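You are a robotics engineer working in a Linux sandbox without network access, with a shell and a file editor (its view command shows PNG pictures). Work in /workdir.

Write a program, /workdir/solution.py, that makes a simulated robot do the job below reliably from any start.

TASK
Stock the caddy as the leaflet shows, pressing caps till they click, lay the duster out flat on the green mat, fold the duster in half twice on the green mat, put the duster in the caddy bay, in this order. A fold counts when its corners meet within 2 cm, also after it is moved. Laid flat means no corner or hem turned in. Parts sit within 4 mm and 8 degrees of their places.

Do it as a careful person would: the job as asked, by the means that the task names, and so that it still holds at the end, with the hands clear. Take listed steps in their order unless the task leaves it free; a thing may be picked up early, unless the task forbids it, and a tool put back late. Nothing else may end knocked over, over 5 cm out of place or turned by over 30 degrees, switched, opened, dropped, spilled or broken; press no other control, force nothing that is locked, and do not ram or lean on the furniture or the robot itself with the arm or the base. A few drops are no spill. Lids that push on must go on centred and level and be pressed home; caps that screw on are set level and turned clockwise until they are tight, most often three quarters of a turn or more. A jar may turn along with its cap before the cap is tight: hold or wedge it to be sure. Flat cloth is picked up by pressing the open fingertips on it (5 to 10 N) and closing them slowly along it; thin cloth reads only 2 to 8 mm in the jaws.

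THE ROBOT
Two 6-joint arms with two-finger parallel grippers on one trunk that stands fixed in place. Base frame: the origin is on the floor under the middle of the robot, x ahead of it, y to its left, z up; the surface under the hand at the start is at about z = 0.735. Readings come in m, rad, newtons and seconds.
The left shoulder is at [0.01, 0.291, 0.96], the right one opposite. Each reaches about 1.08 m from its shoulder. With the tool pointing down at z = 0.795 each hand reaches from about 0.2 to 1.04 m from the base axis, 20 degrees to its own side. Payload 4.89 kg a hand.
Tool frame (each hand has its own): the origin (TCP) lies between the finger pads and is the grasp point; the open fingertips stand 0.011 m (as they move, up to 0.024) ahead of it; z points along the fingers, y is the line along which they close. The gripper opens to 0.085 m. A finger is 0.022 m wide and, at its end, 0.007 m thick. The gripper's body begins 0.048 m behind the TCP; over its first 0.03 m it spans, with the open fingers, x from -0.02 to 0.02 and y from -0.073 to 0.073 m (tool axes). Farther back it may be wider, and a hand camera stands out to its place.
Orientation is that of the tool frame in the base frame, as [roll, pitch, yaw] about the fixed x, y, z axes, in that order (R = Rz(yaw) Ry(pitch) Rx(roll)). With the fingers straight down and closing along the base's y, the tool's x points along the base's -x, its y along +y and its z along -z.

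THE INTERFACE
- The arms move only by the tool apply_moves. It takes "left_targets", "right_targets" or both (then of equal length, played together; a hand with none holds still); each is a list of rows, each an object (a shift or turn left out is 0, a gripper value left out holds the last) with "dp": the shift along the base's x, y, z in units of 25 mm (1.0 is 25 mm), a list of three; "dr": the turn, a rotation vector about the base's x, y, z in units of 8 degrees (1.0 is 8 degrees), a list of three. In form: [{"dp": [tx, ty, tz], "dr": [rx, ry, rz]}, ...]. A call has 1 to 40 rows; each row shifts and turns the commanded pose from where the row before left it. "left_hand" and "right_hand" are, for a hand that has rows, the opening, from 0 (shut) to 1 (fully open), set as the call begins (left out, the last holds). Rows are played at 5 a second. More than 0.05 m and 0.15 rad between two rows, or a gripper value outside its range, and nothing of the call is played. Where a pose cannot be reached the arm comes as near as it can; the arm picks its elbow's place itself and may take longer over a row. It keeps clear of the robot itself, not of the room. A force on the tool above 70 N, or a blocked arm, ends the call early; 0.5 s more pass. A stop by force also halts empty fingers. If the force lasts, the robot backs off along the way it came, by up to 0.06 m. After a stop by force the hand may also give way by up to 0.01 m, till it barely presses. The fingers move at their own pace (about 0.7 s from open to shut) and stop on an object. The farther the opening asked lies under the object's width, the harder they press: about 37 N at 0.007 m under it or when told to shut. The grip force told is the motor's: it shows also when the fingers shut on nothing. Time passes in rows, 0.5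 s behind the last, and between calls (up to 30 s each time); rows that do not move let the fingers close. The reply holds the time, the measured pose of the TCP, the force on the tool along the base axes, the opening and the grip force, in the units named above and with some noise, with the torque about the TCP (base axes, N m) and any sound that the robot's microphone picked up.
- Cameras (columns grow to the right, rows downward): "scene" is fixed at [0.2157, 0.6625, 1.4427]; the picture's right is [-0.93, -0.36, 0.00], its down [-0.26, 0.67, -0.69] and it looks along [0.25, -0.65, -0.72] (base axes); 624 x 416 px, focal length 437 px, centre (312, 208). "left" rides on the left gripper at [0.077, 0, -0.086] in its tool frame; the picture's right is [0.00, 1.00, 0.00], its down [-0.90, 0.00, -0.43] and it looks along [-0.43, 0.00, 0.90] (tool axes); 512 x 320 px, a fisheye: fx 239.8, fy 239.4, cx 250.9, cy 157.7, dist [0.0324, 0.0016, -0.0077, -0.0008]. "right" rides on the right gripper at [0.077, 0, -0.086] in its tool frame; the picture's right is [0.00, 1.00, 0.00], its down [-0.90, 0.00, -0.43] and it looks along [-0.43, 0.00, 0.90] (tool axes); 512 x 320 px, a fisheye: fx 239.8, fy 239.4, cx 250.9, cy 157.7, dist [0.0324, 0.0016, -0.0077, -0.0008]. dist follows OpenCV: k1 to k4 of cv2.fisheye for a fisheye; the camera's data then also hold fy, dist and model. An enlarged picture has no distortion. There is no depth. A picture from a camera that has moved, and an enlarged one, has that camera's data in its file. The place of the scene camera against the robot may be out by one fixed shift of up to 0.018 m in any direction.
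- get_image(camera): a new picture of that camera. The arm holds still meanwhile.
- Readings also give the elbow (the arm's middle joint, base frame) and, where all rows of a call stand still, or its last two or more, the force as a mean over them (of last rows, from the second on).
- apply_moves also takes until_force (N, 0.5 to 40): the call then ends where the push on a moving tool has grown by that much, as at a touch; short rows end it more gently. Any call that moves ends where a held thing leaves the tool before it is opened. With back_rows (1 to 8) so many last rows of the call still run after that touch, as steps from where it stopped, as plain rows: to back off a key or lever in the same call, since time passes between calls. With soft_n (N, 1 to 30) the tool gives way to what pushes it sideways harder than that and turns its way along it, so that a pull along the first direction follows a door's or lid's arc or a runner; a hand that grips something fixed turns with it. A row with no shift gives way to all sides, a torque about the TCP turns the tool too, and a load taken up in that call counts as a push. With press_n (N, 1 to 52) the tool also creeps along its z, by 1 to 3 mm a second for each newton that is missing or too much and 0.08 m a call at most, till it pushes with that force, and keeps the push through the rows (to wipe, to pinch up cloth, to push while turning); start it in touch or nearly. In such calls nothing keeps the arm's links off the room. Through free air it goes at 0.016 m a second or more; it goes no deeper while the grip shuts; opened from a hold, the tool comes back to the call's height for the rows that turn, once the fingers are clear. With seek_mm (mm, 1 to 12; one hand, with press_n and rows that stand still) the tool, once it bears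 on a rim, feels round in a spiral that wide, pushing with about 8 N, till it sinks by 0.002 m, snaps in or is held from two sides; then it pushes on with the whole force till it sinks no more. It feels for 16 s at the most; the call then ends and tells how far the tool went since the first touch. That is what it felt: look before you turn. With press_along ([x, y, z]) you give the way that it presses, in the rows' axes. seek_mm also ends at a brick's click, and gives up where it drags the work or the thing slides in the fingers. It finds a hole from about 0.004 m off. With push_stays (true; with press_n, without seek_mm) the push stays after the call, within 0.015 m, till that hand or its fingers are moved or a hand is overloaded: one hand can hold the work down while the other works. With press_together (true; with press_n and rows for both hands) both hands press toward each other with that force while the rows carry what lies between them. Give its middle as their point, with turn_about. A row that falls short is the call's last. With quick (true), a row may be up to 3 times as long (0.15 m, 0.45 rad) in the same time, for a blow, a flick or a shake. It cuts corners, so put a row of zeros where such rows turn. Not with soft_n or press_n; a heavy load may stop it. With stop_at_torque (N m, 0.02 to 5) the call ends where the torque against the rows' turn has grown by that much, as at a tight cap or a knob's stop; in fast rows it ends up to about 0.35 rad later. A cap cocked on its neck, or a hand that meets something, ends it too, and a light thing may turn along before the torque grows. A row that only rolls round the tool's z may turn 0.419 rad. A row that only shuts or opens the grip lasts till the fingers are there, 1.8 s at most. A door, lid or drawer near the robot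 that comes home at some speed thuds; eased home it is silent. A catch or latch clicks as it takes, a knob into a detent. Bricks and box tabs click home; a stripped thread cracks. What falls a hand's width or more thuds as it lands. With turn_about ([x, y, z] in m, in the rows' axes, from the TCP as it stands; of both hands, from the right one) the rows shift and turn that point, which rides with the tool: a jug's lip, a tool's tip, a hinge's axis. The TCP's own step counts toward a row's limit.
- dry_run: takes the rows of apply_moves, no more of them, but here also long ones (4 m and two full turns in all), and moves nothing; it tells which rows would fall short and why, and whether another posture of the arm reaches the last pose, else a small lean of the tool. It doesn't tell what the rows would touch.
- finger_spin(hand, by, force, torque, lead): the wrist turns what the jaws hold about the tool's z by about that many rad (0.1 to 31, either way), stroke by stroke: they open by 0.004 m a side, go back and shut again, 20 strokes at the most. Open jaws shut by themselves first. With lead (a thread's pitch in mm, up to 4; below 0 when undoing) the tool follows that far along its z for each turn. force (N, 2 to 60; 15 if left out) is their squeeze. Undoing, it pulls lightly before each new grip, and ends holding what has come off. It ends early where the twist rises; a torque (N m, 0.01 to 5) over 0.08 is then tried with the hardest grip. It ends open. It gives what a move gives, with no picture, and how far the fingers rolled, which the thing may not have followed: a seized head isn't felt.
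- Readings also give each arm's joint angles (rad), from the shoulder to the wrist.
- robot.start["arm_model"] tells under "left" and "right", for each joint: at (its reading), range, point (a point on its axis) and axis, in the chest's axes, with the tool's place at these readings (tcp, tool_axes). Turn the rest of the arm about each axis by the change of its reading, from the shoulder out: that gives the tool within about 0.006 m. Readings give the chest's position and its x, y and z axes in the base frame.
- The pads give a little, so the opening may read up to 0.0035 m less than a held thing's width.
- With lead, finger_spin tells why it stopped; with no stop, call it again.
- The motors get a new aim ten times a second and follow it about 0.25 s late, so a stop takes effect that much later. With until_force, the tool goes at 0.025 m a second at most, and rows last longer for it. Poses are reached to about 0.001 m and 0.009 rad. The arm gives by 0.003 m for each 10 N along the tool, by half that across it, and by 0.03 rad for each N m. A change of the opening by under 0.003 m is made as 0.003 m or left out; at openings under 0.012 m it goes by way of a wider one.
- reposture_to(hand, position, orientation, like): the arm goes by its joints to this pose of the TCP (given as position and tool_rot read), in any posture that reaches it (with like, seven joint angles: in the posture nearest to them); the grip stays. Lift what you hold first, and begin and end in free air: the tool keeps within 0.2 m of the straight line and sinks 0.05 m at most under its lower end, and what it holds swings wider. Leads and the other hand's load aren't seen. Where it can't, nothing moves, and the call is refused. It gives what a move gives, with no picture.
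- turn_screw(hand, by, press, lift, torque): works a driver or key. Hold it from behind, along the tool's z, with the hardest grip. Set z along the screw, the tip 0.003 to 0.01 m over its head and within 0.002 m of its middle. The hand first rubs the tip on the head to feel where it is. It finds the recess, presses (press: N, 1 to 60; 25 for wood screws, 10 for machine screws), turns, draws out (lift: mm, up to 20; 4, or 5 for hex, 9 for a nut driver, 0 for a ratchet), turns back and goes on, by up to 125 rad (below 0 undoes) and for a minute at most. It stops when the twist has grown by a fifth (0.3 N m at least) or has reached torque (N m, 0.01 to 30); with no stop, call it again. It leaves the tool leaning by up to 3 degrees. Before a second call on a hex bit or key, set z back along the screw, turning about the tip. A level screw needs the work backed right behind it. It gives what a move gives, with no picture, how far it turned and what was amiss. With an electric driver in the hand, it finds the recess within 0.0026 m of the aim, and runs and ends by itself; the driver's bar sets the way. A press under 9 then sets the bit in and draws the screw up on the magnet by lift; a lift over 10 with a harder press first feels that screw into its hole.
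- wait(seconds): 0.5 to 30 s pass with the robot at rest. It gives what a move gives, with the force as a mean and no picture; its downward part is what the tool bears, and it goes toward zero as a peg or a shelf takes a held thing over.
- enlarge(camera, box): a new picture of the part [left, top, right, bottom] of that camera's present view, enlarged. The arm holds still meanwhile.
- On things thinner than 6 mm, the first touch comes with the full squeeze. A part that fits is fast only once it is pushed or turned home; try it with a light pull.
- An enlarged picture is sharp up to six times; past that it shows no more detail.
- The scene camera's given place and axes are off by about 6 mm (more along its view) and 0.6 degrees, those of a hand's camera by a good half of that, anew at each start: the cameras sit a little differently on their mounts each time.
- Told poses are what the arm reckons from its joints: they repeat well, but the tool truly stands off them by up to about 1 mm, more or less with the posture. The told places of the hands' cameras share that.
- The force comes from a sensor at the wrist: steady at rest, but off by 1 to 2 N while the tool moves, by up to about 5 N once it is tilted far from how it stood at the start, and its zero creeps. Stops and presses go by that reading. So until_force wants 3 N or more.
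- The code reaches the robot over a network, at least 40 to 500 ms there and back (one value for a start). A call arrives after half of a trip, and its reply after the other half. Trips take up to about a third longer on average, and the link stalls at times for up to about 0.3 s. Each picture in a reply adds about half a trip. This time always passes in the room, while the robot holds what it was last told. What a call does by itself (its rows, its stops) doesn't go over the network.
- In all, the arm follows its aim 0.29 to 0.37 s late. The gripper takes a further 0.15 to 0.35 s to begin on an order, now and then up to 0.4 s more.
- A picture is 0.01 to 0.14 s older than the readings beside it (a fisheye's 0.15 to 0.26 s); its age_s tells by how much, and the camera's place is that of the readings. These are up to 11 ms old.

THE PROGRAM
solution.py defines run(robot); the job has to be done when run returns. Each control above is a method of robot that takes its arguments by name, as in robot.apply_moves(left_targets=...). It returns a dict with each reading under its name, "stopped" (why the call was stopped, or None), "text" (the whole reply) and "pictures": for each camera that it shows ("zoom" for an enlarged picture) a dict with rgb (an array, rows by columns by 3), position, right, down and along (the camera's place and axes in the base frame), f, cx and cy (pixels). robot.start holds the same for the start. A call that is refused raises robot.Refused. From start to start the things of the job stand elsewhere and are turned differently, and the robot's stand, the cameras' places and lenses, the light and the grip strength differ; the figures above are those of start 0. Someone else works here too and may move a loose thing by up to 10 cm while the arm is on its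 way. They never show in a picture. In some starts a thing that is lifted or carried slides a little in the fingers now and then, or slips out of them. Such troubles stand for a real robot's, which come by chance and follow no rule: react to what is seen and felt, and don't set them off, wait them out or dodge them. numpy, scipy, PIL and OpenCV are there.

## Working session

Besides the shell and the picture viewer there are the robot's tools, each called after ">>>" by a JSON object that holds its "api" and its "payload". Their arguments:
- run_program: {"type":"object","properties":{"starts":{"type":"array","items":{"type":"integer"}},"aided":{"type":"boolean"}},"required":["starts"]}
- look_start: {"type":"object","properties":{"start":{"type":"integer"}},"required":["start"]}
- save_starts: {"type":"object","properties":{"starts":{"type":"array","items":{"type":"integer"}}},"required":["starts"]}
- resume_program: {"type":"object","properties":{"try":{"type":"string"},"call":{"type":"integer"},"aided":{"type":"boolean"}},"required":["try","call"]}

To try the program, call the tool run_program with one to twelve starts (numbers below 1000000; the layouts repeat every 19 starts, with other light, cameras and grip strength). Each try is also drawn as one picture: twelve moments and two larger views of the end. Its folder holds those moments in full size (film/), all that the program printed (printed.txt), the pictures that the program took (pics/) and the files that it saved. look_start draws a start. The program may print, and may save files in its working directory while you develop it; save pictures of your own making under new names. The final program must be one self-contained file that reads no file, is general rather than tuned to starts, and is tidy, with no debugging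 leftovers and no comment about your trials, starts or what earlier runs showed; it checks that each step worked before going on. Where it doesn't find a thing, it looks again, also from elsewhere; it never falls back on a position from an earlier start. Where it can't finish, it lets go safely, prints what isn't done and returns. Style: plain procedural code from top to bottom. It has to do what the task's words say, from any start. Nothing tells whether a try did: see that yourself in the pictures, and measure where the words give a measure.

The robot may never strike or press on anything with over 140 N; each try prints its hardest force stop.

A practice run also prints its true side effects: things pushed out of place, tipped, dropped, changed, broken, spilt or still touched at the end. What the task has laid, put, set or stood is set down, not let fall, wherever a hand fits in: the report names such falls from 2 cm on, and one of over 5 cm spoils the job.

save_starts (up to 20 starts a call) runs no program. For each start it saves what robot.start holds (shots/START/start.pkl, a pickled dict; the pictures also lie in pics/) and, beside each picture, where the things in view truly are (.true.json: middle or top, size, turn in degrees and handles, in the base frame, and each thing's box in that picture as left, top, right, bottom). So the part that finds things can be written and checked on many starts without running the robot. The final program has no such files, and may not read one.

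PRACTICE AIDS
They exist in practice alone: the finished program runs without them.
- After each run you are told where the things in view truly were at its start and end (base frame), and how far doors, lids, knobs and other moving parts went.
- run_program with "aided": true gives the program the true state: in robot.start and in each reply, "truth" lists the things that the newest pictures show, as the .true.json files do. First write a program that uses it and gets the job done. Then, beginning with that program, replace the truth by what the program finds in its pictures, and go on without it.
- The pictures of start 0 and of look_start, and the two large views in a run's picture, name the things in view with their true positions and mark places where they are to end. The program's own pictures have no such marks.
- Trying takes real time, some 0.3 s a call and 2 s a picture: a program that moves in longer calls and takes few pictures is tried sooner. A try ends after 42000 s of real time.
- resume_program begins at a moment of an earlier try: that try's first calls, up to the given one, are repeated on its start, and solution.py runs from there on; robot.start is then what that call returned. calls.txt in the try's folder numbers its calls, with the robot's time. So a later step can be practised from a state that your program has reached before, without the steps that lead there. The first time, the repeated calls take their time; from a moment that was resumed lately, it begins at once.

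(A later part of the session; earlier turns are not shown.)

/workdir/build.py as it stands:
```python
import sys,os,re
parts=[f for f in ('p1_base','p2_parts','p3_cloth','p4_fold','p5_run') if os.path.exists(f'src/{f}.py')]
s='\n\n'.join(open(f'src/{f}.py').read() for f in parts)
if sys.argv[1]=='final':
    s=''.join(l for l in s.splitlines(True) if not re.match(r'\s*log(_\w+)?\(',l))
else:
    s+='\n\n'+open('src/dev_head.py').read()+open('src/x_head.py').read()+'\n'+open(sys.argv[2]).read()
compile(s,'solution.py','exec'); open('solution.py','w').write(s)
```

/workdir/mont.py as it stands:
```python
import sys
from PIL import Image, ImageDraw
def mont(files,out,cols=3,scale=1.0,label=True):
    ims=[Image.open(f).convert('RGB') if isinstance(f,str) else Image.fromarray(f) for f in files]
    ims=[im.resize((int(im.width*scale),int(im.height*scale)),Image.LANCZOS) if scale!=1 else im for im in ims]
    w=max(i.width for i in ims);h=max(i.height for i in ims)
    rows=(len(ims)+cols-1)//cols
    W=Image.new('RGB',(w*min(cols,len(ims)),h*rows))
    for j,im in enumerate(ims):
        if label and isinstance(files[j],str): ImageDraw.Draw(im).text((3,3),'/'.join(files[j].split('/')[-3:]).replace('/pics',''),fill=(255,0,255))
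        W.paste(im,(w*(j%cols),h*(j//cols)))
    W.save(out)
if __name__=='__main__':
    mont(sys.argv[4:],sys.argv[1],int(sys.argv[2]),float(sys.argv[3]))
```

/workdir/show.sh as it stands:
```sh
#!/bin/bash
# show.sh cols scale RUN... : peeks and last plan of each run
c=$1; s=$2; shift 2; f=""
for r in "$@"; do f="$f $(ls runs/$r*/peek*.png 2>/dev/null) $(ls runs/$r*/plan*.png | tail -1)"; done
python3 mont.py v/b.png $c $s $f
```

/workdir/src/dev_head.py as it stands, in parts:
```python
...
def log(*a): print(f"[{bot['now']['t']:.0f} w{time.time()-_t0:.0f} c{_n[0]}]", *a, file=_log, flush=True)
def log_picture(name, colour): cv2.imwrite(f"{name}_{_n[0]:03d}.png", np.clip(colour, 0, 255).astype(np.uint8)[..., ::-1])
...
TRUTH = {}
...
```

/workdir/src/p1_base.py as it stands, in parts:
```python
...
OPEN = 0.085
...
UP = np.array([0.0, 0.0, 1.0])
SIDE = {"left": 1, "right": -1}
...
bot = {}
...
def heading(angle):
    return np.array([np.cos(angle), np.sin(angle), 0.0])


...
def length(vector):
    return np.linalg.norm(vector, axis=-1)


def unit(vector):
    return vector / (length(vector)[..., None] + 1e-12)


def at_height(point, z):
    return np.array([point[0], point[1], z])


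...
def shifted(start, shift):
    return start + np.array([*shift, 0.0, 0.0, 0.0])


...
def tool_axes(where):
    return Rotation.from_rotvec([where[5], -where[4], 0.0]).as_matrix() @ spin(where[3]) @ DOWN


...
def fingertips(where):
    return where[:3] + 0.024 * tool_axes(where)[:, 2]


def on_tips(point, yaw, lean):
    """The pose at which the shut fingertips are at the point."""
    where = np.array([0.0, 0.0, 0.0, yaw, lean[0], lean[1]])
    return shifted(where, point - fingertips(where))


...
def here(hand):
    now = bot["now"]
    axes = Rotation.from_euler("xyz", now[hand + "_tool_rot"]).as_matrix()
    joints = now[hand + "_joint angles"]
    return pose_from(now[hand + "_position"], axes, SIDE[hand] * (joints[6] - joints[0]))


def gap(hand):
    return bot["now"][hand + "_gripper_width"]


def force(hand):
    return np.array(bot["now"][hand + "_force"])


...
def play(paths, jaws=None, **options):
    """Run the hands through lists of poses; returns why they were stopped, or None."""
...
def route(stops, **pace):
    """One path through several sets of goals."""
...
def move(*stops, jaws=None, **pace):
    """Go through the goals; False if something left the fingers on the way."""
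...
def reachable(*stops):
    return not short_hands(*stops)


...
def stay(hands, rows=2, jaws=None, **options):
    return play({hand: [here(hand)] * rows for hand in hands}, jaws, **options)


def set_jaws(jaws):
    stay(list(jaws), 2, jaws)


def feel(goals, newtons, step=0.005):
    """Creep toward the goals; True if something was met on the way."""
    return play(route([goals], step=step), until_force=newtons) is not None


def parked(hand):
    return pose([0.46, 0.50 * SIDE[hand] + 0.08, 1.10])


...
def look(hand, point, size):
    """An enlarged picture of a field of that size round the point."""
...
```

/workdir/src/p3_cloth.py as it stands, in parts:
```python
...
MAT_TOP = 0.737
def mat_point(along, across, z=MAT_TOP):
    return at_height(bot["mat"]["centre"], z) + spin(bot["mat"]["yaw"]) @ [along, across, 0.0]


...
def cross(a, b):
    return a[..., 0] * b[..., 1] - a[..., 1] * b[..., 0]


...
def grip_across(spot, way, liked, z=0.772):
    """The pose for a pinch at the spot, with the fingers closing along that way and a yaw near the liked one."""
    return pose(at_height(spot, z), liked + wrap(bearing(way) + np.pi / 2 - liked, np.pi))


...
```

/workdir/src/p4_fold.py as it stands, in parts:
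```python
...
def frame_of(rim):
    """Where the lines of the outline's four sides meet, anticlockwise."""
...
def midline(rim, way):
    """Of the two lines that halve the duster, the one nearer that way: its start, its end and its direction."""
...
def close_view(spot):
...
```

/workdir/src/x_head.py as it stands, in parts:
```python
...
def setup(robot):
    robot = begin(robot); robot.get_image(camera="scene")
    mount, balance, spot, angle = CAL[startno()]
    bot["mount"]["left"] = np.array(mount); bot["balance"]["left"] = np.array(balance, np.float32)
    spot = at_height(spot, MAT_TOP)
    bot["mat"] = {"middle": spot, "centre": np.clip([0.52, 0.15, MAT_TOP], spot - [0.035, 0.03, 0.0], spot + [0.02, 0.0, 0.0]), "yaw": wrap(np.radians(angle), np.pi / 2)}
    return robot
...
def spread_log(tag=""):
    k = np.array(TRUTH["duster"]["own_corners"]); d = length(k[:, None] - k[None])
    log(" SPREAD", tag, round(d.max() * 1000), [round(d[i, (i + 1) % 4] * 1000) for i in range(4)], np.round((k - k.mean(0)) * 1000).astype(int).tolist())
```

View /workdir/v/b.png

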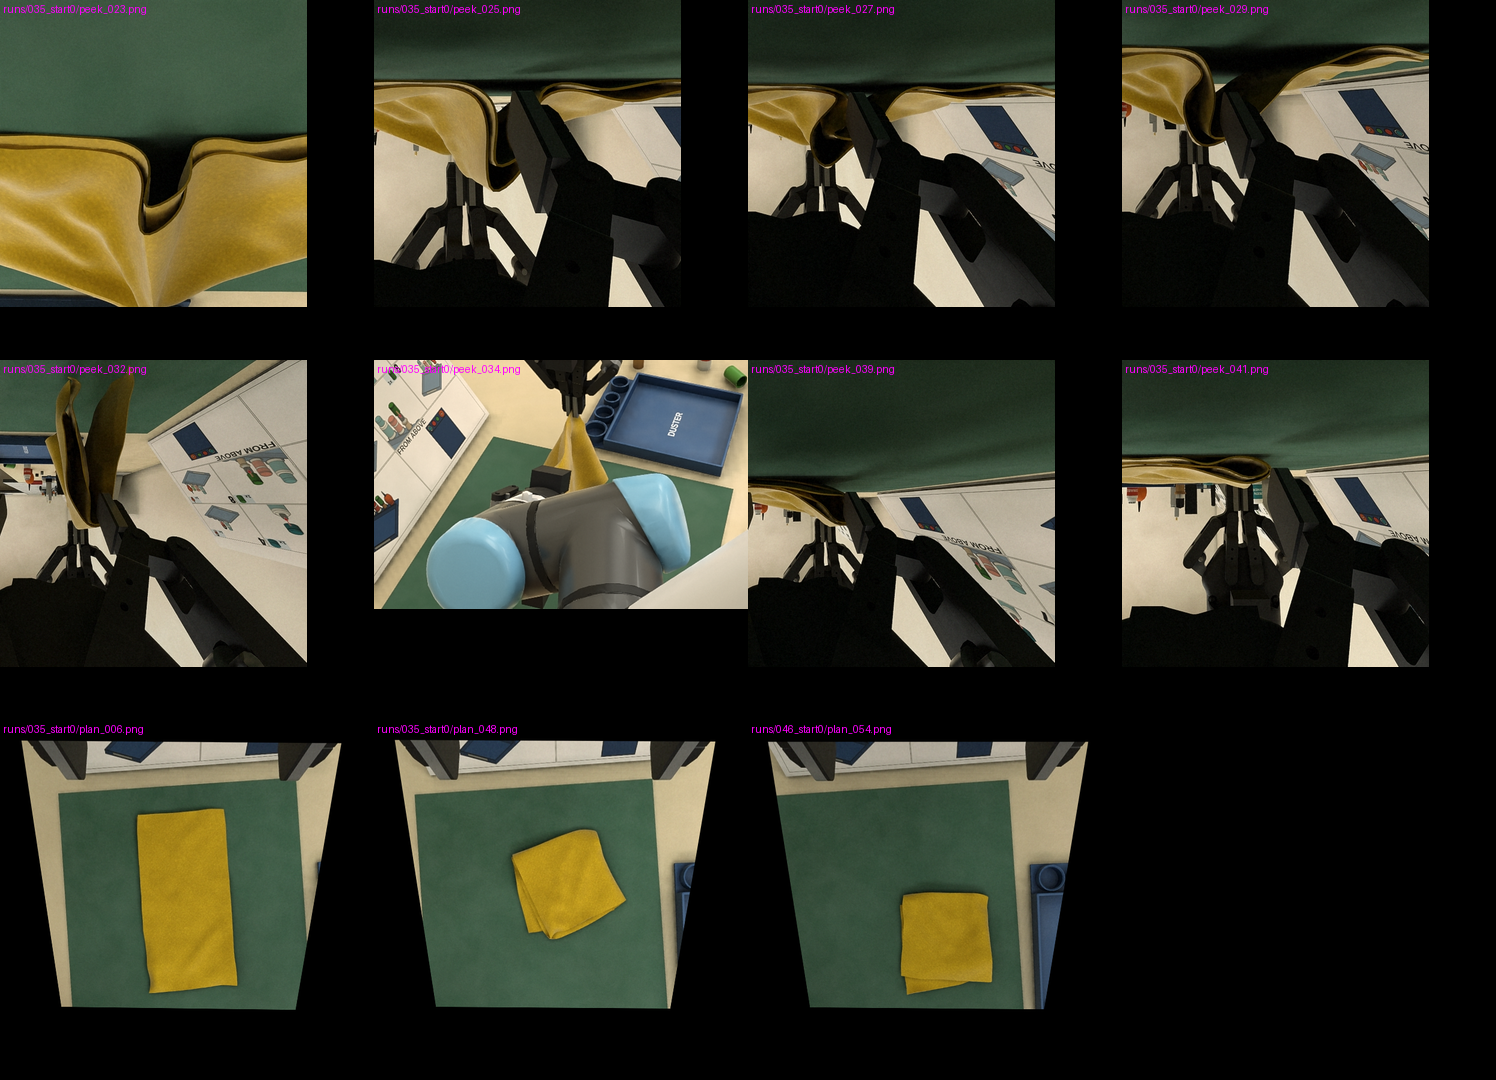

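```bash
cd /workdir && for r in 024 025; do sed -n '/^def run(robot)/,$p' runs/${r}_start*/solution.py; cut -c1-200 runs/${r}_start*/log.txt | head -30; done; grep -n "pinch(" runs/023_start0/solution.py | tail -4; cut -c1-200 runs/023_start0/log.txt | tail -12
```

```text
def run(robot):
    robot = setup(robot)
    try:
        rim = view_duster(); frame = frame_of(rim); middle = frame.mean(0)
        for corner in frame:
            lack = length(rim - corner).min()
            if lack > 0.009: smooth_corner(corner, middle, lack)
        rim = view_duster(); lies_flat(rim)
        yaw = bot["mat"]["yaw"]
        log(fold_along(*midlines(rim)[0], yaw - np.pi / 2, mat_point(0, -0.07)[:2], 1))
        slip_off(list(SIDE), yaw - np.pi / 2)
        rim = close_view(mat_point(0, 0))
        m, n = midlines(rim)[0]; inw = unit(n - m); al = np.array([-inw[1], inw[0]])
        for off, inset, way, newtons, lean in ((0.10, 0.02, al, 20, 0), (-0.10, 0.025, al, 15, 0.35), (0.0, 0.012, inw, 7, 0.03)):
            spot = m + off * al + inset * inw
            g = grip_across(spot, way, -0.8); g = on_tips(fingertips(g), g[3], lean * inw)
            log("TRIAL", off, newtons, lean)
            pinch({"left": g}, 0.04, 0, 2, newtons)
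            g = here("left"); move({"left": shifted(g, 0.035 * UP)}, step=0.012); side_shot("side"); log_truth("up", None); log("gap", gap("left"))
            move({"left": g}, step=0.012); set_jaws({"left": 0.012}); stay(["left"], 4, press_n=5); stay(["left"], 4, {"left": 0.04}, press_n=5)
            move({"left": shifted(g, 0.1 * UP)}); side_shot("side")
        close_view(mat_point(0, 0))
    except Exception:
        log(traceback.format_exc()[-600:])
[295 w5 c6]  T view 0.97 0.755 [[357, -20, 738], [326, 266, 740], [612, 297, 750], [622, 32, 755]]
[304 w28 c11] wipe right [ 0.5867  0.0632  0.7625  0.9076 -0.      0.0026] [-0.1  0.   0.1] [-9.4  3.1 31. ]
[314 w52 c16]  T view 0.99 0.749 [[387, -44, 737], [351, 247, 740], [638, 272, 749], [668, -6, 738]]
[314 w52 c16] flat? 0.989 [0.29  0.291 0.28  0.288] [0.004 0.013 0.004 0.005]
[314 w53 c17] fold [0.513 0.119] 0.13 0.256 splay 0.0
[322 w65 c21] felt [np.float64(0.7614), np.float64(0.7615)]
[323 w69 c22] press [np.float64(6.2), np.float64(6.9)]
[329 w92 c25] pinched [0.0024, 0.0024] [np.float64(0.766), np.float64(0.7638)]
[332 w109 c28]  T lifted 0.11 0.901 [[39, -277, -149], [-13, 2, -152], [30, 1, -149], [56, -267, -143]]
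[340 w147 c32]  T turned 0.09 0.9 [[-277, -21, -151], [1, 15, -153], [-1, -21, -150], [-272, -32, -145]]
[345 w175 c34] True
[354 w192 c39]  T view 0.49 0.753 [[328, 195, 738], [620, 219, 747], [614, 222, 738], [335, 184, 747]]
[354 w192 c39] frame [0.302 0.146 0.294 0.151]
[354 w192 c39] TRIAL 0.1 20 0
[360 w201 c42] felt [np.float64(0.7621)]
[362 w207 c43] press [np.float64(18.3)]
[372 w246 c46] pinched [0.0033] [np.float64(0.7636)]
[373 w255 c49]  T up 0.5 0.784 [[353, 220, 738], [575, 217, 742], [615, 222, 738], [331, 186, 748]]
[373 w255 c49] gap 0.0027
[383 w292 c56] TRIAL -0.1 15 0.35
[388 w299 c59] felt [np.float64(0.7637)]
[390 w306 c60] press [np.float64(6.7)]
[391 w312 c61] press [np.float64(5.2)]
[393 w321 c62] press [np.float64(12.3)]
[393 w327 c63] STOP stopped in row 1 (left hand): the force on the tool passed its limit at 104 N (the readings are from after the stop); the commanded pose is now the measured one
[394 w327 c63] ):
  File "solution.py", line 1438, in run
    pinch({"left": g}, 0.04, 0, 2, newtons)
    ~~~~~^^^^^^^^^^^^^^^^^^^^^^^^^^^^^^^^^^
  File "solution.py", line 1103, in pinch
def run(robot):
    robot = setup(robot)
    try:
        rim = first_fold(); yaw = bot["mat"]["yaw"]
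        m, n = midlines(rim)[0]; inw = at_height(unit(n - m), 0); facing = bearing(m - n) - np.pi / 2
        move({"left": parked("left")})
        pinch({"right": pose(at_height(n, 0.78) - 0.012 * inw, facing + np.pi / 2)}, 0.04, 2)
        g = here("right")
        peek(m, bearing(inw))
        move({"right": shifted(g, 0.05 * UP + 0.03 * inw)}, step=0.01); log_truth("up", "left"); peek(m, bearing(inw))
        move({"right": shifted(g, 0.015 * UP + 0.08 * inw)}, step=0.01); log_truth("drag", "left"); peek(m + 0.06 * inw[:2], bearing(inw))
        c = at_height(m, MAT_TOP) + 0.08 * inw
        duster_outline(look_from("left", c, 0.35, -1.5, 0.2, field=1.1), c)
        pinch({"left": pose(at_height(c + 0.025 * inw, 0.79), facing - np.pi / 2)}, 0.048, 2)
        l, r = here("left"), here("right")
        log(lay_doubled((l + r)[:2] / 2, facing, length((l - r)[:2]), 0.0, yaw, mat_point(0.05, -0.02)[:2], 2))
        slip_off(list(SIDE), yaw)
        close_view(mat_point(0, 0)); side_shot("peek")
    except Exception:
        log(traceback.format_exc()[-600:])
[295 w4 c6]  T view 0.97 0.755 [[357, -20, 738], [326, 266, 740], [612, 297, 750], [622, 32, 755]]
[302 w19 c10] hold0 0.7628 [ 1.3 -0.6  2. ]
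[302 w25 c11] STOP stopped in row 3 (left hand): the force on the tool passed its limit at 83 N (the readings are from after the stop); the commanded pose is now the measured one
[304 w25 c11] Traceback (most recent call last):
  File "solution.py", line 1441, in run
    rim = first_fold(); yaw = bot["mat"]["yaw"]
  File "solution.py", line 1429, in first_fold
    if lack > 0.009: smooth_corner(corner, middle, lack)
                     ~~~~~~~~~~~~~^^^^^^^^^^^^^^^^^^^^^^
  File "solution.py", line 1280, in smooth_corner
    play({holder: [shifted(here(holder), -0.003 * UP)] * 3})
    ~~~~^^^^^^^^^^^^^^^^^^^^^^^^^^^^^^^^^^^^^^^^^^^^^^^^^^^^
  File "solution.py", line 139, in play
    raise RuntimeError("an arm ran into something")
RuntimeError: an arm ran into something

1202:            return pinch({"left": grip_across(hem["point"] + 0.017 * hem["inward"], hem["inward"], -0.6)})
1215:    if pinch({"right": grip_across(spot, way, easy_yaw("right", spot), 0.80)}) and take_trailing_hem():
1232:    if pinch(grips, opening, slack):
1297:    if not pinch(grips, bot.get("opening", 0.04), 0.0, layers):
[358 w1531 c41] True
[370 w1573 c48]  T view 0.49 0.751 [[325, 196, 739], [617, 219, 748], [616, 222, 738], [334, 186, 747]]
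[370 w1573 c48] frame [0.298 0.147 0.295 0.151]
[370 w1575 c51] fold [0.478 0.139] 0.1 0.109 splay 0.0
[380 w1607 c55] felt [np.float64(0.7624), np.float64(0.7617)]
[381 w1618 c56] press [np.float64(6.7), np.float64(7.3)]
[391 w1686 c59] pinched [0.0024, 0.0036] [np.float64(0.7661), np.float64(0.7648)]
[394 w1707 c62]  T lifted 0.18 0.901 [[-5, 4, -151], [28, 6, -150], [76, -42, -171], [-59, -67, -162]]
[399 w1734 c66]  T turned 0.15 0.902 [[-9, 0, -152], [26, 2, -150], [106, -66, -169], [52, -70, -160]]
[405 w1767 c68] True
[417 w1798 c75]  T view 0.29 0.783 [[397, 198, 742], [393, 180, 738], [453, 118, 738], [399, 106, 746]]
[417 w1798 c75] frame [0.142 0.188 0.179 0.143]
```

```bash
cd /workdir && cat > src/m_scoop.py <<'E'
def lower_tip(point, inward, lean, opening, yaw):
    where = np.array([0.0, 0.0, 0.0, yaw, *(lean * inward[:2])])
    across = np.sin(lean) * UP + np.cos(lean) * inward
    return shifted(where, point + opening / 2 * across - (0.024 - 0.013 * (opening / OPEN) ** 2.7) * tool_axes(where)[:, 2])
def pk(hand, size=0.12): log_picture("peek", np.rot90(look(hand, fingertips(here(hand)), size)["rgb"], 2))
def T(tag):
    bot["robot"].get_image(camera="scene"); log(" T", tag, np.round(np.array(TRUTH["duster"]["own_corners"]) * 1000).astype(int).tolist(), [np.round(fingertips(here(h)) * 1000).astype(int).tolist() for h in SIDE])
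def scoop(hand, edge, inward, liked, first=0.08):
    yaw = grip_across(edge, inward, liked)[3]
    def at(reach, height, lean, opening=0.055): return {hand: lower_tip(edge + reach * inward + height * UP, inward, lean, opening, yaw)}
    move(at(-0.012, 0.13, first), at(-0.012, 0.012, first), jaws={hand: 0.055})
    feel(at(-0.012, -0.006, first), 3)
    floor = here(hand)[2] - at(0, 0, first)[hand][2]
    log("floor", round(floor, 4), force(hand), bot["now"][hand + "_wrist_torque"])
    play(route([at(0.005, floor, first)], step=0.004), press_n=3); log("pushed", force(hand), round(here(hand)[2] - at(0, 0, first)[hand][2], 4)); 
    play(route([at(0.011, floor + 0.006, first), at(0.017, floor + 0.011, 0.35)], step=0.003, turn=0.07)); pk(hand); T("flicked")
    play(route([at(0.019, floor + 0.011, 0.8), at(0.038, floor + 0.008, 0.8)], step=0.004, turn=0.1)); pk(hand); T("under")
    for opening in (0.042, 0.028, 0.014, 0.0):
        play(route([at(0.038, floor + 0.009, 0.8, opening)]), {hand: opening})
    stay([hand], 2); pk(hand); T("shut"); log("gap", gap(hand))
def run(robot):
    robot = setup(robot)
    try:
        rim = close_view(mat_point(0, 0)); ahead = heading(bot["mat"]["yaw"])
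        near, far, along = midline(rim, ahead); hem, fold, inward = midline(rim, np.cross(ahead, UP)); mid = (near + far) / 2
        half = length(far - near) / 2 - 0.018
        scoop("left", hem + half * along, inward, 0.0)
        scoop("right", fold + half * along + 0.012 * inward, -inward, 0.0)
        g = {h: here(h) for h in SIDE}
        def over(s, height, shift=np.zeros(3)):
            return {h: on_tips(at_height(fingertips(g[h]) - 2 * half * s * along + shift, MAT_TOP + height), g[h][3] - SIDE[h] * np.pi * np.clip(1.6 * s, 0, 0.5 + 0.45 * s), g[h][4:] * (1 + 3 * max(0, height - 0.02))) for h in SIDE}
        stops = [over(0.08, 0.05), over(0.25, 0.085), over(0.5, 0.115), over(0.8, 0.07), over(0.95, 0.035)]
        log("reach", reachable(*stops))
        move(*stops[:3], step=0.015); pk("left", 0.3); T("top")
        move(*stops[3:], step=0.015); pk("left", 0.15); T("over")
        k = np.array(TRUTH["duster"]["own_corners"]); k = k[np.argsort(k[:, 2])]; shift = at_height(k[:2].mean(0) - k[2:].mean(0), 0) + 0.004 * inward
        move(over(0.95, 0.02, shift), step=0.008); T("placed")
        for opening in (0.012,):
            play({h: [shifted(here(h), 0.004 * (UP + unit(at_height(here(h)[4:], 0))))] * 3 for h in SIDE}, {h: opening for h in SIDE})
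        move({h: shifted(here(h), -0.035 * unit(at_height(here(h)[4:], 0)) + 0.008 * UP) for h in SIDE}, step=0.008); pk("left"); T("off")
        close_view(mat_point(0, -0.03)); spread_log("two")
    except Exception:
        log(traceback.format_exc()[-600:])
E
python3 build.py dev src/m_scoop.py
```

```text
(no output)
```

>>> {"api": "resume_program", "payload": {"try": "046_start0", "call": 215, "aided": true}}

```text
start 0: the program ran to its end; ended at 415 s after 45 calls; force stops 0; side effects: duster is still touched; picture: runs/047_start0/film.png
truly, at the start (base frame, m): cleaning caddy middle [0.417, -0.156, 0.748], turned -88.0 degrees; cleaner bottle middle [0.706, -0.31, 0.779], turned -120.0 degrees; swab tube middle [0.391, -0.35, 0.77], turned -94.0 degrees; dusting brush middle [0.513, -0.306, 0.775], turned -5.0 degrees; air blower middle [0.398, -0.481, 0.787], turned 50.0 degrees; bottle cap middle [0.591, -0.359, 0.747], turned 0.0 degrees; tube cap middle [0.521, -0.357, 0.745], turned -156.0 degrees; brush cap middle [0.323, -0.324, 0.749], turned 140.0 degrees; duster middle [0.694, -0.178, 0.755], its own corners [[0.612, -0.231, 0.739], [0.607, -0.146, 0.741], [0.744, -0.201, 0.755], [0.746, -0.27, 0.736]], 21% lying open; green mat top [0.458, 0.171, 0.737], turned -86.0 degrees; caddy bay top [0.393, -0.156, 0.741], turned -88.0 degrees; radio housing middle [0.563, -0.574, 0.795], turned -86.0 degrees; short antenna middle [0.628, -0.499, 0.784], turned 94.0 degrees; channel knob middle [0.46, -0.531, 0.745], turned 94.0 degrees; antenna holder middle [0.628, -0.499, 0.747], turned -86.0 degrees; volume knob middle [0.435, -0.612, 0.743], turned 94.0 degrees
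truly, at the end (base frame, m): cleaning caddy middle [0.417, -0.156, 0.748], turned -88.0 degrees; cleaner bottle middle [0.706, -0.31, 0.779], turned -120.0 degrees; swab tube middle [0.391, -0.35, 0.77], turned -94.0 degrees; dusting brush middle [0.513, -0.306, 0.775], turned -5.0 degrees; air blower middle [0.398, -0.481, 0.787], turned 50.0 degrees; bottle cap middle [0.591, -0.359, 0.747], turned 0.0 degrees; tube cap middle [0.521, -0.357, 0.745], turned -156.0 degrees; brush cap middle [0.323, -0.324, 0.749], turned 140.0 degrees; duster middle [0.409, 0.119, 0.748], its own corners [[0.324, 0.182, 0.744], [0.331, 0.181, 0.748], [0.359, 0.169, 0.805], [0.367, 0.143, 0.781]], 27% lying open; green mat top [0.458, 0.171, 0.737], turned -86.0 degrees; caddy bay top [0.393, -0.156, 0.741], turned -88.0 degrees; red tape gun middle [0.407, 0.482, 0.764], turned 14.0 degrees; leaflet middle [0.796, 0.153, 0.868], turned -86.0 degrees
```

```bash
cd /workdir && cut -c1-220 runs/047_start0/log.txt; ./show.sh 4 0.6 047_start0
```

```text
[362 w179 c6]  T view 0.52 0.753 [[324, 182, 744], [330, 181, 748], [620, 196, 753], [614, 197, 747]]
[362 w179 c6] frame [0.299 0.148 0.299 0.15 ]
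[366 w188 c8] floor 0.0002 [ 0.  -0.1  1.3] [-0.03, -0.02, 0.0]
[368 w196 c9] pushed [0.3 1.4 0.1] 0.0003
[370 w210 c12]  T flicked [[324, 182, 744], [331, 181, 748], [618, 180, 760], [618, 185, 752]] [[608, 161, 753], [461, -420, 1076]]
[373 w226 c15]  T under [[324, 182, 744], [331, 181, 747], [615, 180, 774], [612, 161, 748]] [[609, 144, 762], [461, -420, 1076]]
[382 w271 c22]  T shut [[324, 182, 744], [331, 181, 748], [616, 190, 772], [608, 161, 744]] [[607, 165, 748], [461, -421, 1076]]
[382 w271 c22] gap 0.0024
[388 w309 c24] floor 0.0002 [1.2 0.9 0.5] [-0.14, 0.13, 0.02]
[390 w321 c25] pushed [ 0.6 -2.1  2.2] 0.0004
[392 w337 c28]  T flicked [[324, 182, 744], [331, 181, 748], [616, 190, 772], [607, 161, 745]] [[608, 166, 748], [612, 89, 753]]
[395 w357 c31]  T under [[324, 182, 744], [330, 181, 748], [616, 190, 772], [607, 161, 745]] [[607, 166, 748], [611, 104, 762]]
[404 w413 c38]  T shut [[324, 182, 744], [331, 181, 747], [616, 190, 772], [607, 161, 745]] [[607, 166, 748], [613, 82, 747]]
[404 w413 c38] gap 0.0021
[404 w414 c39] DRY left hand would fall short: row 7 (row 7: joint 6 at its end (1 is at the shoulder); short by 0.024 m and 0.105 rad; another posture of the 
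[404 w414 c39] reach False
[409 w460 c42]  T top [[324, 182, 744], [331, 181, 748], [468, 183, 876], [475, 154, 854]] [[476, 157, 852], [482, 73, 852]]
[409 w488 c43] TXT left hand out of reach, approached as far as the arm can: row 9 (row 9: joint 6 at its end (1 is at the shoulder); short by 0.007 m and 0.035 rad)
[412 w499 c44] TXT left hand out of reach, approached as far as the arm can: row 1 (row 1: joint 6 at its end (1 is at the shoulder); short by 0.016 m and 0.07 rad)
[413 w513 c45] TXT left hand out of reach, approached as far as the arm can: row 1 (row 1: joint 6 at its end (1 is at the shoulder); short by 0.013 m and 0.052 rad)
[415 w513 c45] Traceback (most recent call last):
  File "solution.py", line 1526, in run
    move(*stops[3:], step=0.015); pk("left", 0.15); T("over")
    ~~~~^^^^^^^^^^^^^^^^^^^^^^^^
  File "solution.py", line 185, in move
    raise RuntimeError("a hand can't get to where it is needed")
RuntimeError: a hand can't get to where it is needed
```

View /workdir/v/b.png

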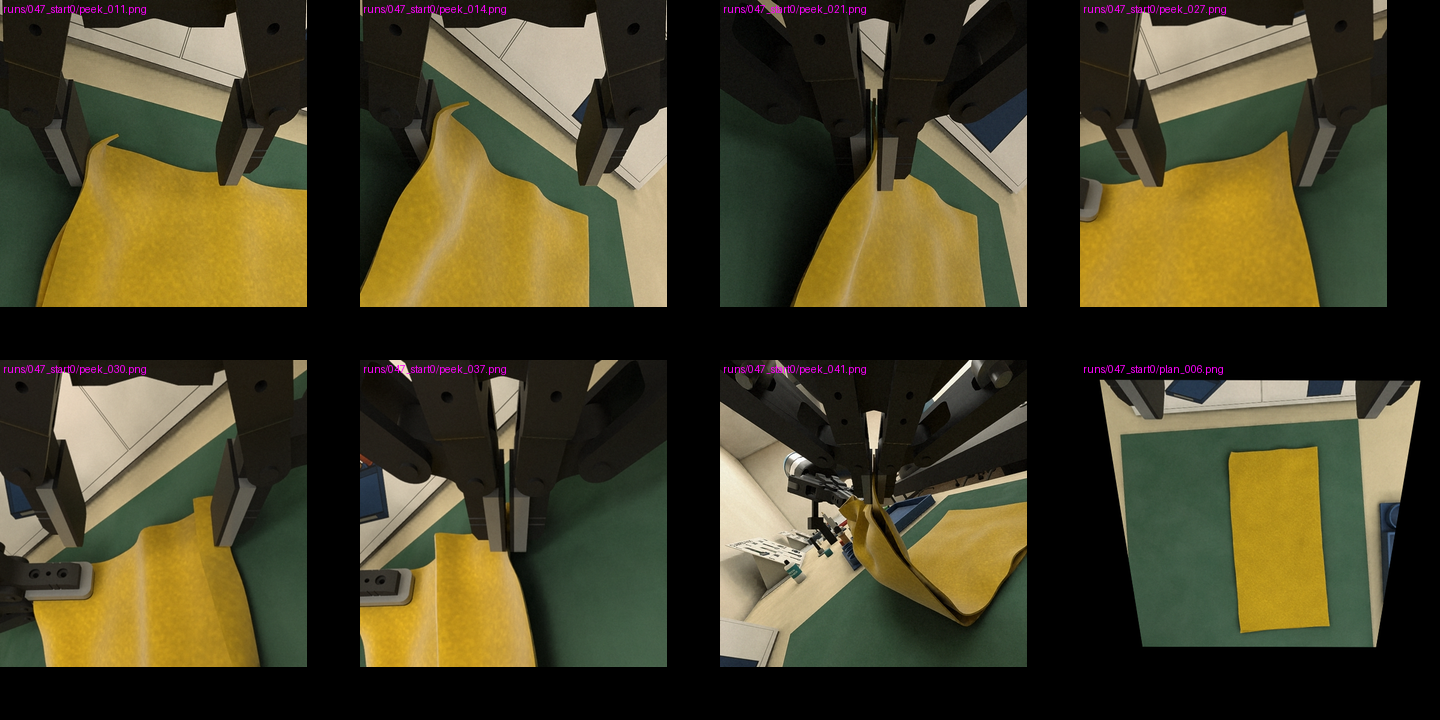

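```bash
cd /workdir && cat > src/m_scoop.py <<'E'
def lower_tip(point, inward, lean, opening, yaw):
    where = np.array([0.0, 0.0, 0.0, yaw, *(lean * inward[:2])])
    across = np.sin(lean) * UP + np.cos(lean) * inward
    return shifted(where, point + opening / 2 * across - (0.024 - 0.013 * (opening / OPEN) ** 2.7) * tool_axes(where)[:, 2])
def pk(hand, size=0.12): log_picture("peek", np.rot90(look(hand, fingertips(here(hand)), size)["rgb"], 2))
def T(tag):
    bot["robot"].get_image(camera="scene"); log(" T", tag, np.round(np.array(TRUTH["duster"]["own_corners"]) * 1000).astype(int).tolist(), [np.round(fingertips(here(h)) * 1000).astype(int).tolist() for h in SIDE])
def scoop(edges, wide=0.055, first=0.08, last=0.7):
    def at(reach, height, lean, opening=wide):
        return {h: lower_tip(edge + reach * inward + (floors[h] + height) * UP, inward, lean, opening, grip_across(edge, inward, 0.0)[3]) for h, (edge, inward) in edges.items()}
    floors = dict.fromkeys(edges, 0.0)
    move(at(-0.012, 0.13, first), at(-0.012, 0.012, first), jaws=dict.fromkeys(edges, wide))
    for h in edges:
        feel({h: at(-0.012, -0.006, first)[h]}, 3)
        floors[h] = here(h)[2] - at(0, 0, first)[h][2]
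        log("floor", round(floors[h], 4), force(h), bot["now"][h + "_wrist_torque"])
    h = next(iter(edges))
    play(route([at(0.005, 0.0, first)], step=0.004), press_n=3)
    play(route([at(0.011, 0.006, first), at(0.016, 0.011, 0.35), at(0.017, 0.012, last)], step=0.003, turn=0.09)); pk(h); T("flicked")
    for opening in np.linspace(wide, 0.0, 5)[1:]:
        play(route([at(0.017, 0.012, last, opening)]), dict.fromkeys(edges, opening))
    stay(list(edges), 2); pk(h); T("shut"); log("gap", [gap(h) for h in edges])
def run(robot):
    robot = setup(robot)
    try:
        rim = close_view(mat_point(0, 0)); ahead = heading(bot["mat"]["yaw"])
        near, far, along = midline(rim, ahead); hem, fold, inward = midline(rim, np.cross(ahead, UP))
        half = length(far - near) / 2 - 0.02
        edges = {"left": (hem - half * along, inward), "right": (fold - half * along, -inward)}
        scoop(edges)
        g = {h: here(h) for h in SIDE}
        def over(s, height, roll):
            return {h: on_tips(e + 2 * half * s * along + 0.009 * i + height * UP, g[h][3] + SIDE[h] * roll, g[h][4:] * (1 + 3 * max(0, height - 0.02))) for h, (e, i) in edges.items()}
        stops = [over(0.05, 0.04, 0.4), over(0.25, 0.085, 1.2), over(0.5, 0.115, 1.7), over(0.8, 0.07, 2.3), over(1.0, 0.03, 2.6), over(1.0, 0.02, 2.6)]
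        log("reach", reachable(*stops))
        move(*stops[:3], step=0.015); pk("left", 0.3); T("top")
        move(*stops[3:], step=0.015); pk("left", 0.15); T("placed")
        set_jaws({h: 0.014 for h in SIDE})
        move({h: shifted(here(h), -0.03 * edges[h][1] + 0.012 * UP) for h in SIDE}, step=0.008); pk("left"); T("off")
        rim = close_view(mat_point(0.05, -0.03)); spread_log("two")
        frame = frame_of(rim); N = at_height(frame[np.argmin(frame.sum(1))], MAT_TOP); inw = unit(at_height(frame.mean(0), MAT_TOP) - N)
        N = N + inw * ((rim - N[:2]) @ inw[:2]).min()
        move({"left": parked("left")})
        scoop({"right": (N, inw)}, 0.07, 0.12); g = here("right")
        bay = np.array(TRUTH["caddy bay"]["top"])
        def at(p): return {"right": on_tips(p, g[3], g[4:])}
        move(at(N + 0.05 * UP), at(bay + 0.04 * inw + 0.05 * UP), at(bay - 0.06 * inw + 0.045 * UP), at(bay - 0.09 * inw + 0.03 * UP), step=0.012); pk("right", 0.25); T("in")
        set_jaws({"right": 0.014}); move({"right": shifted(here("right"), -0.05 * tool_axes(here("right"))[:, 2])}, step=0.01)
        close_view(bay); spread_log("bay")
    except Exception:
        log(traceback.format_exc()[-600:])
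E
python3 build.py dev src/m_scoop.py
```

```text
(no output)
```

>>> {"api": "resume_program", "payload": {"try": "046_start0", "call": 215, "aided": true}}

```text
start 0: the program ran to its end; ended at 372 s after 11 calls; force stops 1, the hardest at 76 N; side effects: none; picture: runs/048_start0/film.png
truly, at the start (base frame, m): cleaning caddy middle [0.417, -0.156, 0.748], turned -88.0 degrees; cleaner bottle middle [0.706, -0.31, 0.779], turned -120.0 degrees; swab tube middle [0.391, -0.35, 0.77], turned -94.0 degrees; dusting brush middle [0.513, -0.306, 0.775], turned -5.0 degrees; air blower middle [0.398, -0.481, 0.787], turned 50.0 degrees; bottle cap middle [0.591, -0.359, 0.747], turned 0.0 degrees; tube cap middle [0.521, -0.357, 0.745], turned -156.0 degrees; brush cap middle [0.323, -0.324, 0.749], turned 140.0 degrees; duster middle [0.694, -0.178, 0.755], its own corners [[0.612, -0.231, 0.739], [0.607, -0.146, 0.741], [0.744, -0.201, 0.755], [0.746, -0.27, 0.736]], 21% lying open; green mat top [0.458, 0.171, 0.737], turned -86.0 degrees; caddy bay top [0.393, -0.156, 0.741], turned -88.0 degrees; radio housing middle [0.563, -0.574, 0.795], turned -86.0 degrees; short antenna middle [0.628, -0.499, 0.784], turned 94.0 degrees; channel knob middle [0.46, -0.531, 0.745], turned 94.0 degrees; antenna holder middle [0.628, -0.499, 0.747], turned -86.0 degrees; volume knob middle [0.435, -0.612, 0.743], turned 94.0 degrees
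truly, at the end (base frame, m): cleaning caddy middle [0.417, -0.156, 0.748], turned -88.0 degrees; cleaner bottle middle [0.706, -0.31, 0.779], turned -120.0 degrees; swab tube middle [0.391, -0.35, 0.77], turned -94.0 degrees; dusting brush middle [0.513, -0.306, 0.775], turned -5.0 degrees; air blower middle [0.398, -0.481, 0.787], turned 50.0 degrees; bottle cap middle [0.591, -0.359, 0.747], turned 0.0 degrees; tube cap middle [0.521, -0.357, 0.745], turned -156.0 degrees; brush cap middle [0.323, -0.324, 0.749], turned 140.0 degrees; duster middle [0.478, 0.123, 0.74], its own corners [[0.324, 0.182, 0.744], [0.33, 0.181, 0.748], [0.62, 0.196, 0.753], [0.614, 0.197, 0.747]], 52% lying open; green mat top [0.458, 0.171, 0.737], turned -86.0 degrees; caddy bay top [0.393, -0.156, 0.741], turned -88.0 degrees; red tape gun middle [0.407, 0.482, 0.764], turned 14.0 degrees; leaflet middle [0.796, 0.153, 0.868], turned -86.0 degrees
```

```bash
cd /workdir && cut -c1-220 runs/048_start0/log.txt; python3 mont.py v/b.png 4 0.6 runs/048_start0/peek* $(ls runs/048_start0/plan* | tail -2)
```

```text
[362 w7 c6]  T view 0.52 0.753 [[324, 182, 744], [330, 181, 748], [620, 196, 753], [614, 197, 747]]
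[362 w7 c6] frame [0.298 0.148 0.299 0.15 ]
[367 w13 c8] floor 0.0107 [-0.3  1.4 -0.4] [-0.09, -0.05, 0.0]
[368 w17 c9] floor 0.0005 [ 0.4 -0.2  0.8] [-0.04, 0.1, 0.04]
[370 w29 c11] STOP stopped in row 5 (left hand): the force on the tool passed its limit at 76 N (the readings are from after the stop) (hand on the other arm); the commanded pose is now the measured one
[372 w29 c11] Traceback (most recent call last):
  File "solution.py", line 1521, in run
    scoop(edges)
    ~~~~~^^^^^^^
  File "solution.py", line 1510, in scoop
    play(route([at(0.011, 0.006, first), at(0.016, 0.011, 0.35), at(0.017, 0.012, last)], step=0.003, turn=0.09)); pk(h); T("flicked")
    ~~~~^^^^^^^^^^^^^^^^^^^^^^^^^^^^^^^^^^^^^^^^^^^^^^^^^^^^^^^^^^^^^^^^^^^^^^^^^^^^^^^^^^^^^^^^^^^^^^^^^^^^^^^^^
  File "solution.py", line 149, in play
    raise RuntimeError("an arm ran into something")
RuntimeError: an arm ran into something
Traceback (most recent call last):
  File "/workdir/mont.py", line 14, in <module>
    mont(sys.argv[4:],sys.argv[1],int(sys.argv[2]),float(sys.argv[3]))
    ~~~~^^^^^^^^^^^^^^^^^^^^^^^^^^^^^^^^^^^^^^^^^^^^^^^^^^^^^^^^^^^^^^
  File "/workdir/mont.py", line 4, in mont
    ims=[Image.open(f).convert('RGB') if isinstance(f,str) else Image.fromarray(f) for f in files]
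         ~~~~~~~~~~^^^
FileNotFoundError: [Errno 2] No such file or directory: 'runs/048_start0/peek*'
```

View /workdir/v/b.png

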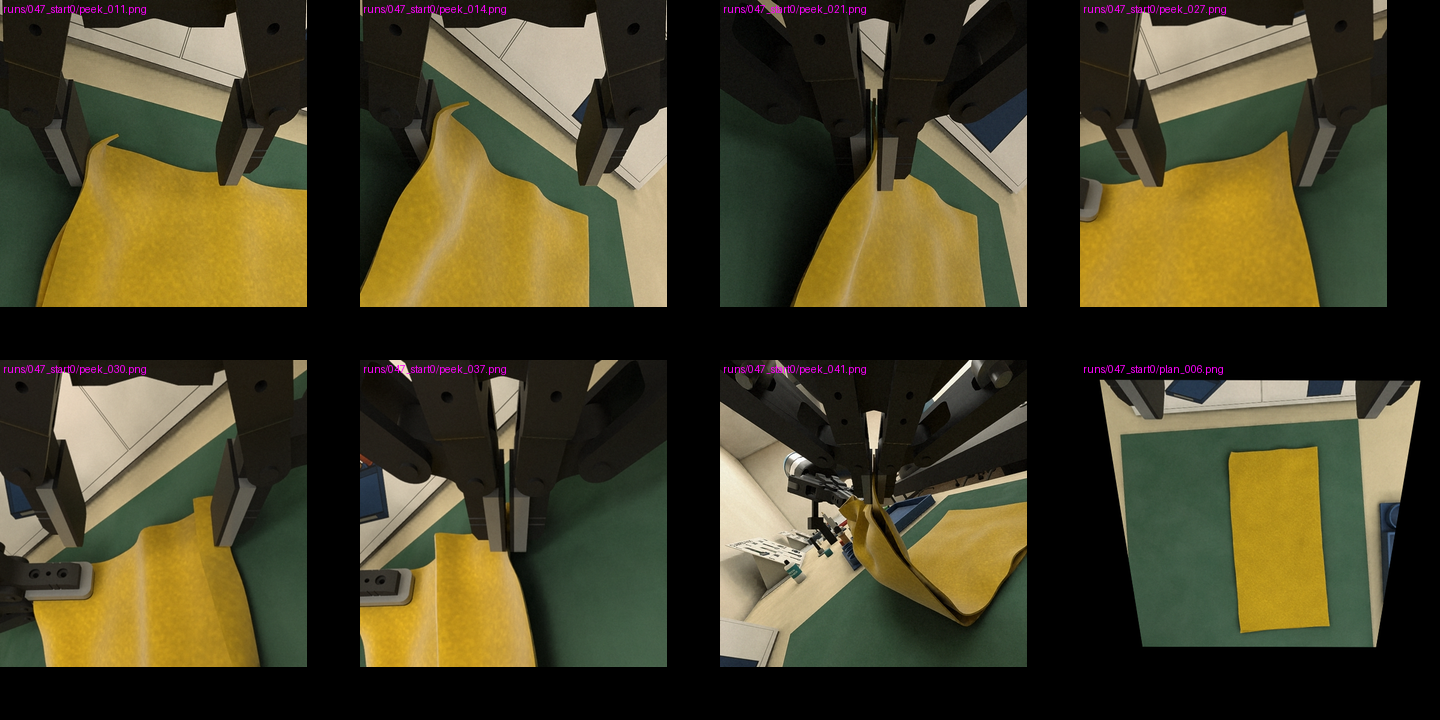

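```bash
cd /workdir && python3 - <<'E'
p='src/m_scoop.py'; s=open(p).read()
s=s.replace('''        scoop(edges)
''','''        for h in ("right", "left"): scoop({h: edges[h]})
''')
s=s.replace("stay(list(edges), 2); pk(h)","stay(list(edges), 2); move(at(0.01, 0.012, last, 0.0)); pk(h)").replace("at(-0.012,","at(-0.015,")
s=s.replace('''        half = length(far - near) / 2 - 0.02
''','''        half = length(far - near) / 2 - 0.02; move({"left": parked("left")})
''')
open(p,'w').write(s)
E
python3 build.py dev src/m_scoop.py
```

```text
(no output)
```

>>> {"api": "resume_program", "payload": {"try": "046_start0", "call": 215, "aided": true}}

```text
start 0: the program ran to its end; ended at 457 s after 67 calls; force stops 0; side effects: duster is still touched; picture: runs/049_start0/film.png
truly, at the start (base frame, m): cleaning caddy middle [0.417, -0.156, 0.748], turned -88.0 degrees; cleaner bottle middle [0.706, -0.31, 0.779], turned -120.0 degrees; swab tube middle [0.391, -0.35, 0.77], turned -94.0 degrees; dusting brush middle [0.513, -0.306, 0.775], turned -5.0 degrees; air blower middle [0.398, -0.481, 0.787], turned 50.0 degrees; bottle cap middle [0.591, -0.359, 0.747], turned 0.0 degrees; tube cap middle [0.521, -0.357, 0.745], turned -156.0 degrees; brush cap middle [0.323, -0.324, 0.749], turned 140.0 degrees; duster middle [0.694, -0.178, 0.755], its own corners [[0.612, -0.231, 0.739], [0.607, -0.146, 0.741], [0.744, -0.201, 0.755], [0.746, -0.27, 0.736]], 21% lying open; green mat top [0.458, 0.171, 0.737], turned -86.0 degrees; caddy bay top [0.393, -0.156, 0.741], turned -88.0 degrees; radio housing middle [0.563, -0.574, 0.795], turned -86.0 degrees; short antenna middle [0.628, -0.499, 0.784], turned 94.0 degrees; channel knob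 middle [0.46, -0.531, 0.745], turned 94.0 degrees; antenna holder middle [0.628, -0.499, 0.747], turned -86.0 degrees; volume knob middle [0.435, -0.612, 0.743], turned 94.0 degrees
truly, at the end (base frame, m): cleaning caddy middle [0.417, -0.156, 0.748], turned -88.0 degrees; cleaner bottle middle [0.706, -0.31, 0.779], turned -120.0 degrees; swab tube middle [0.391, -0.35, 0.77], turned -94.0 degrees; dusting brush middle [0.513, -0.306, 0.775], turned -5.0 degrees; air blower middle [0.398, -0.481, 0.787], turned 50.0 degrees; bottle cap middle [0.591, -0.359, 0.747], turned 0.0 degrees; tube cap middle [0.521, -0.357, 0.745], turned -156.0 degrees; brush cap middle [0.323, -0.324, 0.749], turned 140.0 degrees; duster middle [0.443, -0.075, 0.762], its own corners [[0.493, 0.005, 0.749], [0.493, 0.004, 0.747], [0.493, 0.002, 0.746], [0.491, 0.004, 0.744]], 25% lying open; green mat top [0.458, 0.171, 0.737], turned -86.0 degrees; caddy bay top [0.393, -0.156, 0.741], turned -88.0 degrees; red tape gun middle [0.407, 0.482, 0.764], turned 14.0 degrees; spares carton right top flap middle [0.468, 0.703, 0.74], turned to -0.0 degrees (shut 90.0, open 0.0); channel knob middle [0.46, -0.531, 0.745], turned 94.0 degrees; spares carton back top flap middle [0.47, 0.738, 0.747], turned to 0.0 degrees (shut 90.0, open 0.0); spares carton right wall middle [0.378, 0.697, 0.74], turned to 2.0 degrees (shut 90.0, open 0.0)
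truly, parts that move: spares carton right top flap turns from 90 (shut) to 0 (open) degrees: -0 at the start, -0 to -0 on the way, -0 at the end; spares carton back top flap turns from 90 (shut) to 0 (open) degrees: 0 at the start, 0 to 0 on the way, 0 at the end; spares carton right wall turns from 90 (shut) to 0 (open) degrees: 2 at the start, 2 to 2 on the way, 2 at the end; spares carton back wall turns from 90 (shut) to 0 (open) degrees: 178 at the start, 178 to 178 on the way, 178 at the end
```

```bash
cd /workdir && cut -c1-220 runs/049_start0/log.txt; rm v/b.png; python3 mont.py v/b.png 4 0.6 runs/049_start0/peek* $(ls runs/049_start0/plan* | tail -2)
```

```text
[362 w7 c6]  T view 0.52 0.753 [[324, 182, 744], [330, 181, 748], [620, 196, 753], [614, 197, 747]]
[362 w7 c6] frame [0.298 0.148 0.299 0.15 ]
[370 w22 c9] floor 0.0001 [0.8 0.9 2. ] [-0.08, 0.11, 0.0]
[375 w46 c13]  T flicked [[324, 182, 744], [331, 182, 748], [620, 196, 753], [614, 197, 747]] [[460, 580, 1076], [352, 77, 763]]
[385 w91 c21]  T shut [[324, 182, 744], [329, 171, 746], [617, 197, 752], [613, 196, 747]] [[460, 580, 1077], [354, 48, 749]]
[385 w91 c21] gap [0.0105]
[390 w124 c23] floor 0.0002 [0.5 0.2 1.7] [0.0, 0.1, 0.01]
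[395 w154 c27]  T flicked [[331, 167, 760], [330, 164, 756], [617, 197, 752], [613, 196, 747]] [[347, 145, 764], [354, 48, 749]]
[405 w200 c35]  T shut [[329, 180, 756], [330, 176, 753], [617, 197, 752], [613, 196, 747]] [[345, 175, 750], [354, 49, 749]]
[405 w200 c35] gap [0.0024]
[405 w201 c36] reach True
[410 w237 c39]  T top [[476, 183, 870], [477, 182, 865], [617, 196, 753], [613, 195, 748]] [[474, 187, 852], [483, 54, 852]]
[413 w268 c42]  T placed [[617, 195, 770], [614, 194, 765], [617, 194, 754], [614, 195, 748]] [[602, 195, 757], [613, 65, 757]]
[417 w289 c46]  T off [[626, 200, 754], [623, 200, 752], [619, 197, 748], [617, 199, 746]] [[600, 226, 768], [615, 35, 769]]
[425 w297 c49]  T view 0.26 0.755 [[626, 200, 754], [623, 200, 752], [619, 197, 748], [617, 199, 746]]
[425 w297 c49] frame [0.148 0.149 0.15  0.155]
[425 w297 c49]  SPREAD two 12 [4, 6, 3, 12] [[5, 1, 4], [2, 1, 2], [-2, -2, -2], [-4, 0, -4]]
[434 w313 c52] floor 0.0004 [0.8 1.  1.2] [-0.21, 0.14, 0.03]
[439 w340 c56]  T flicked [[626, 200, 754], [623, 200, 752], [619, 197, 748], [617, 199, 746]] [[460, 580, 1076], [522, 87, 766]]
[449 w389 c64]  T shut [[616, 196, 754], [615, 196, 752], [614, 193, 749], [612, 196, 747]] [[460, 580, 1076], [496, 58, 749]]
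[449 w389 c64] gap [0.0033]
[449 w428 c65] TXT right hand out of reach, approached as far as the arm can: row 23 (row 23: the arm would meet the robot's body; short by 0.006 m and 0.0 rad)
[455 w432 c66] TXT right hand out of reach, approached as far as the arm can: row 1 (row 1: the arm would meet the robot's body; short by 0.017 m and 0.0 rad)
[456 w437 c67] TXT right hand out of reach, approached as far as the arm can: row 1 (row 1: the arm would meet the robot's body; short by 0.017 m and 0.0 rad)
[457 w437 c67] Traceback (most recent call last):
  File "solution.py", line 1538, in run
    move(at(N + 0.05 * UP), at(bay + 0.04 * inw + 0.05 * UP), at(bay - 0.06 * inw + 0.045 * UP), at(bay - 0.09 * inw + 0.03 * UP), step=0.012); pk("right", 0.25); T("in")
    ~~~~^^^^^^^^^^^^^^^^^^^^^^^^^^^^^^^^^^^^^^^^^^^^^^^^^^^^^^^^^^^^^^^^^^^^^^^^^^^^^^^^^^^^^^^^^^^^^^^^^^^^^^^^^^^^^^^^^^^^^^^^^^^^^^^^^^^^^^
  File "solution.py", line 185, in move
    raise RuntimeError("a hand can't get to where it is needed")
RuntimeError: a hand can't get to where it is needed
```

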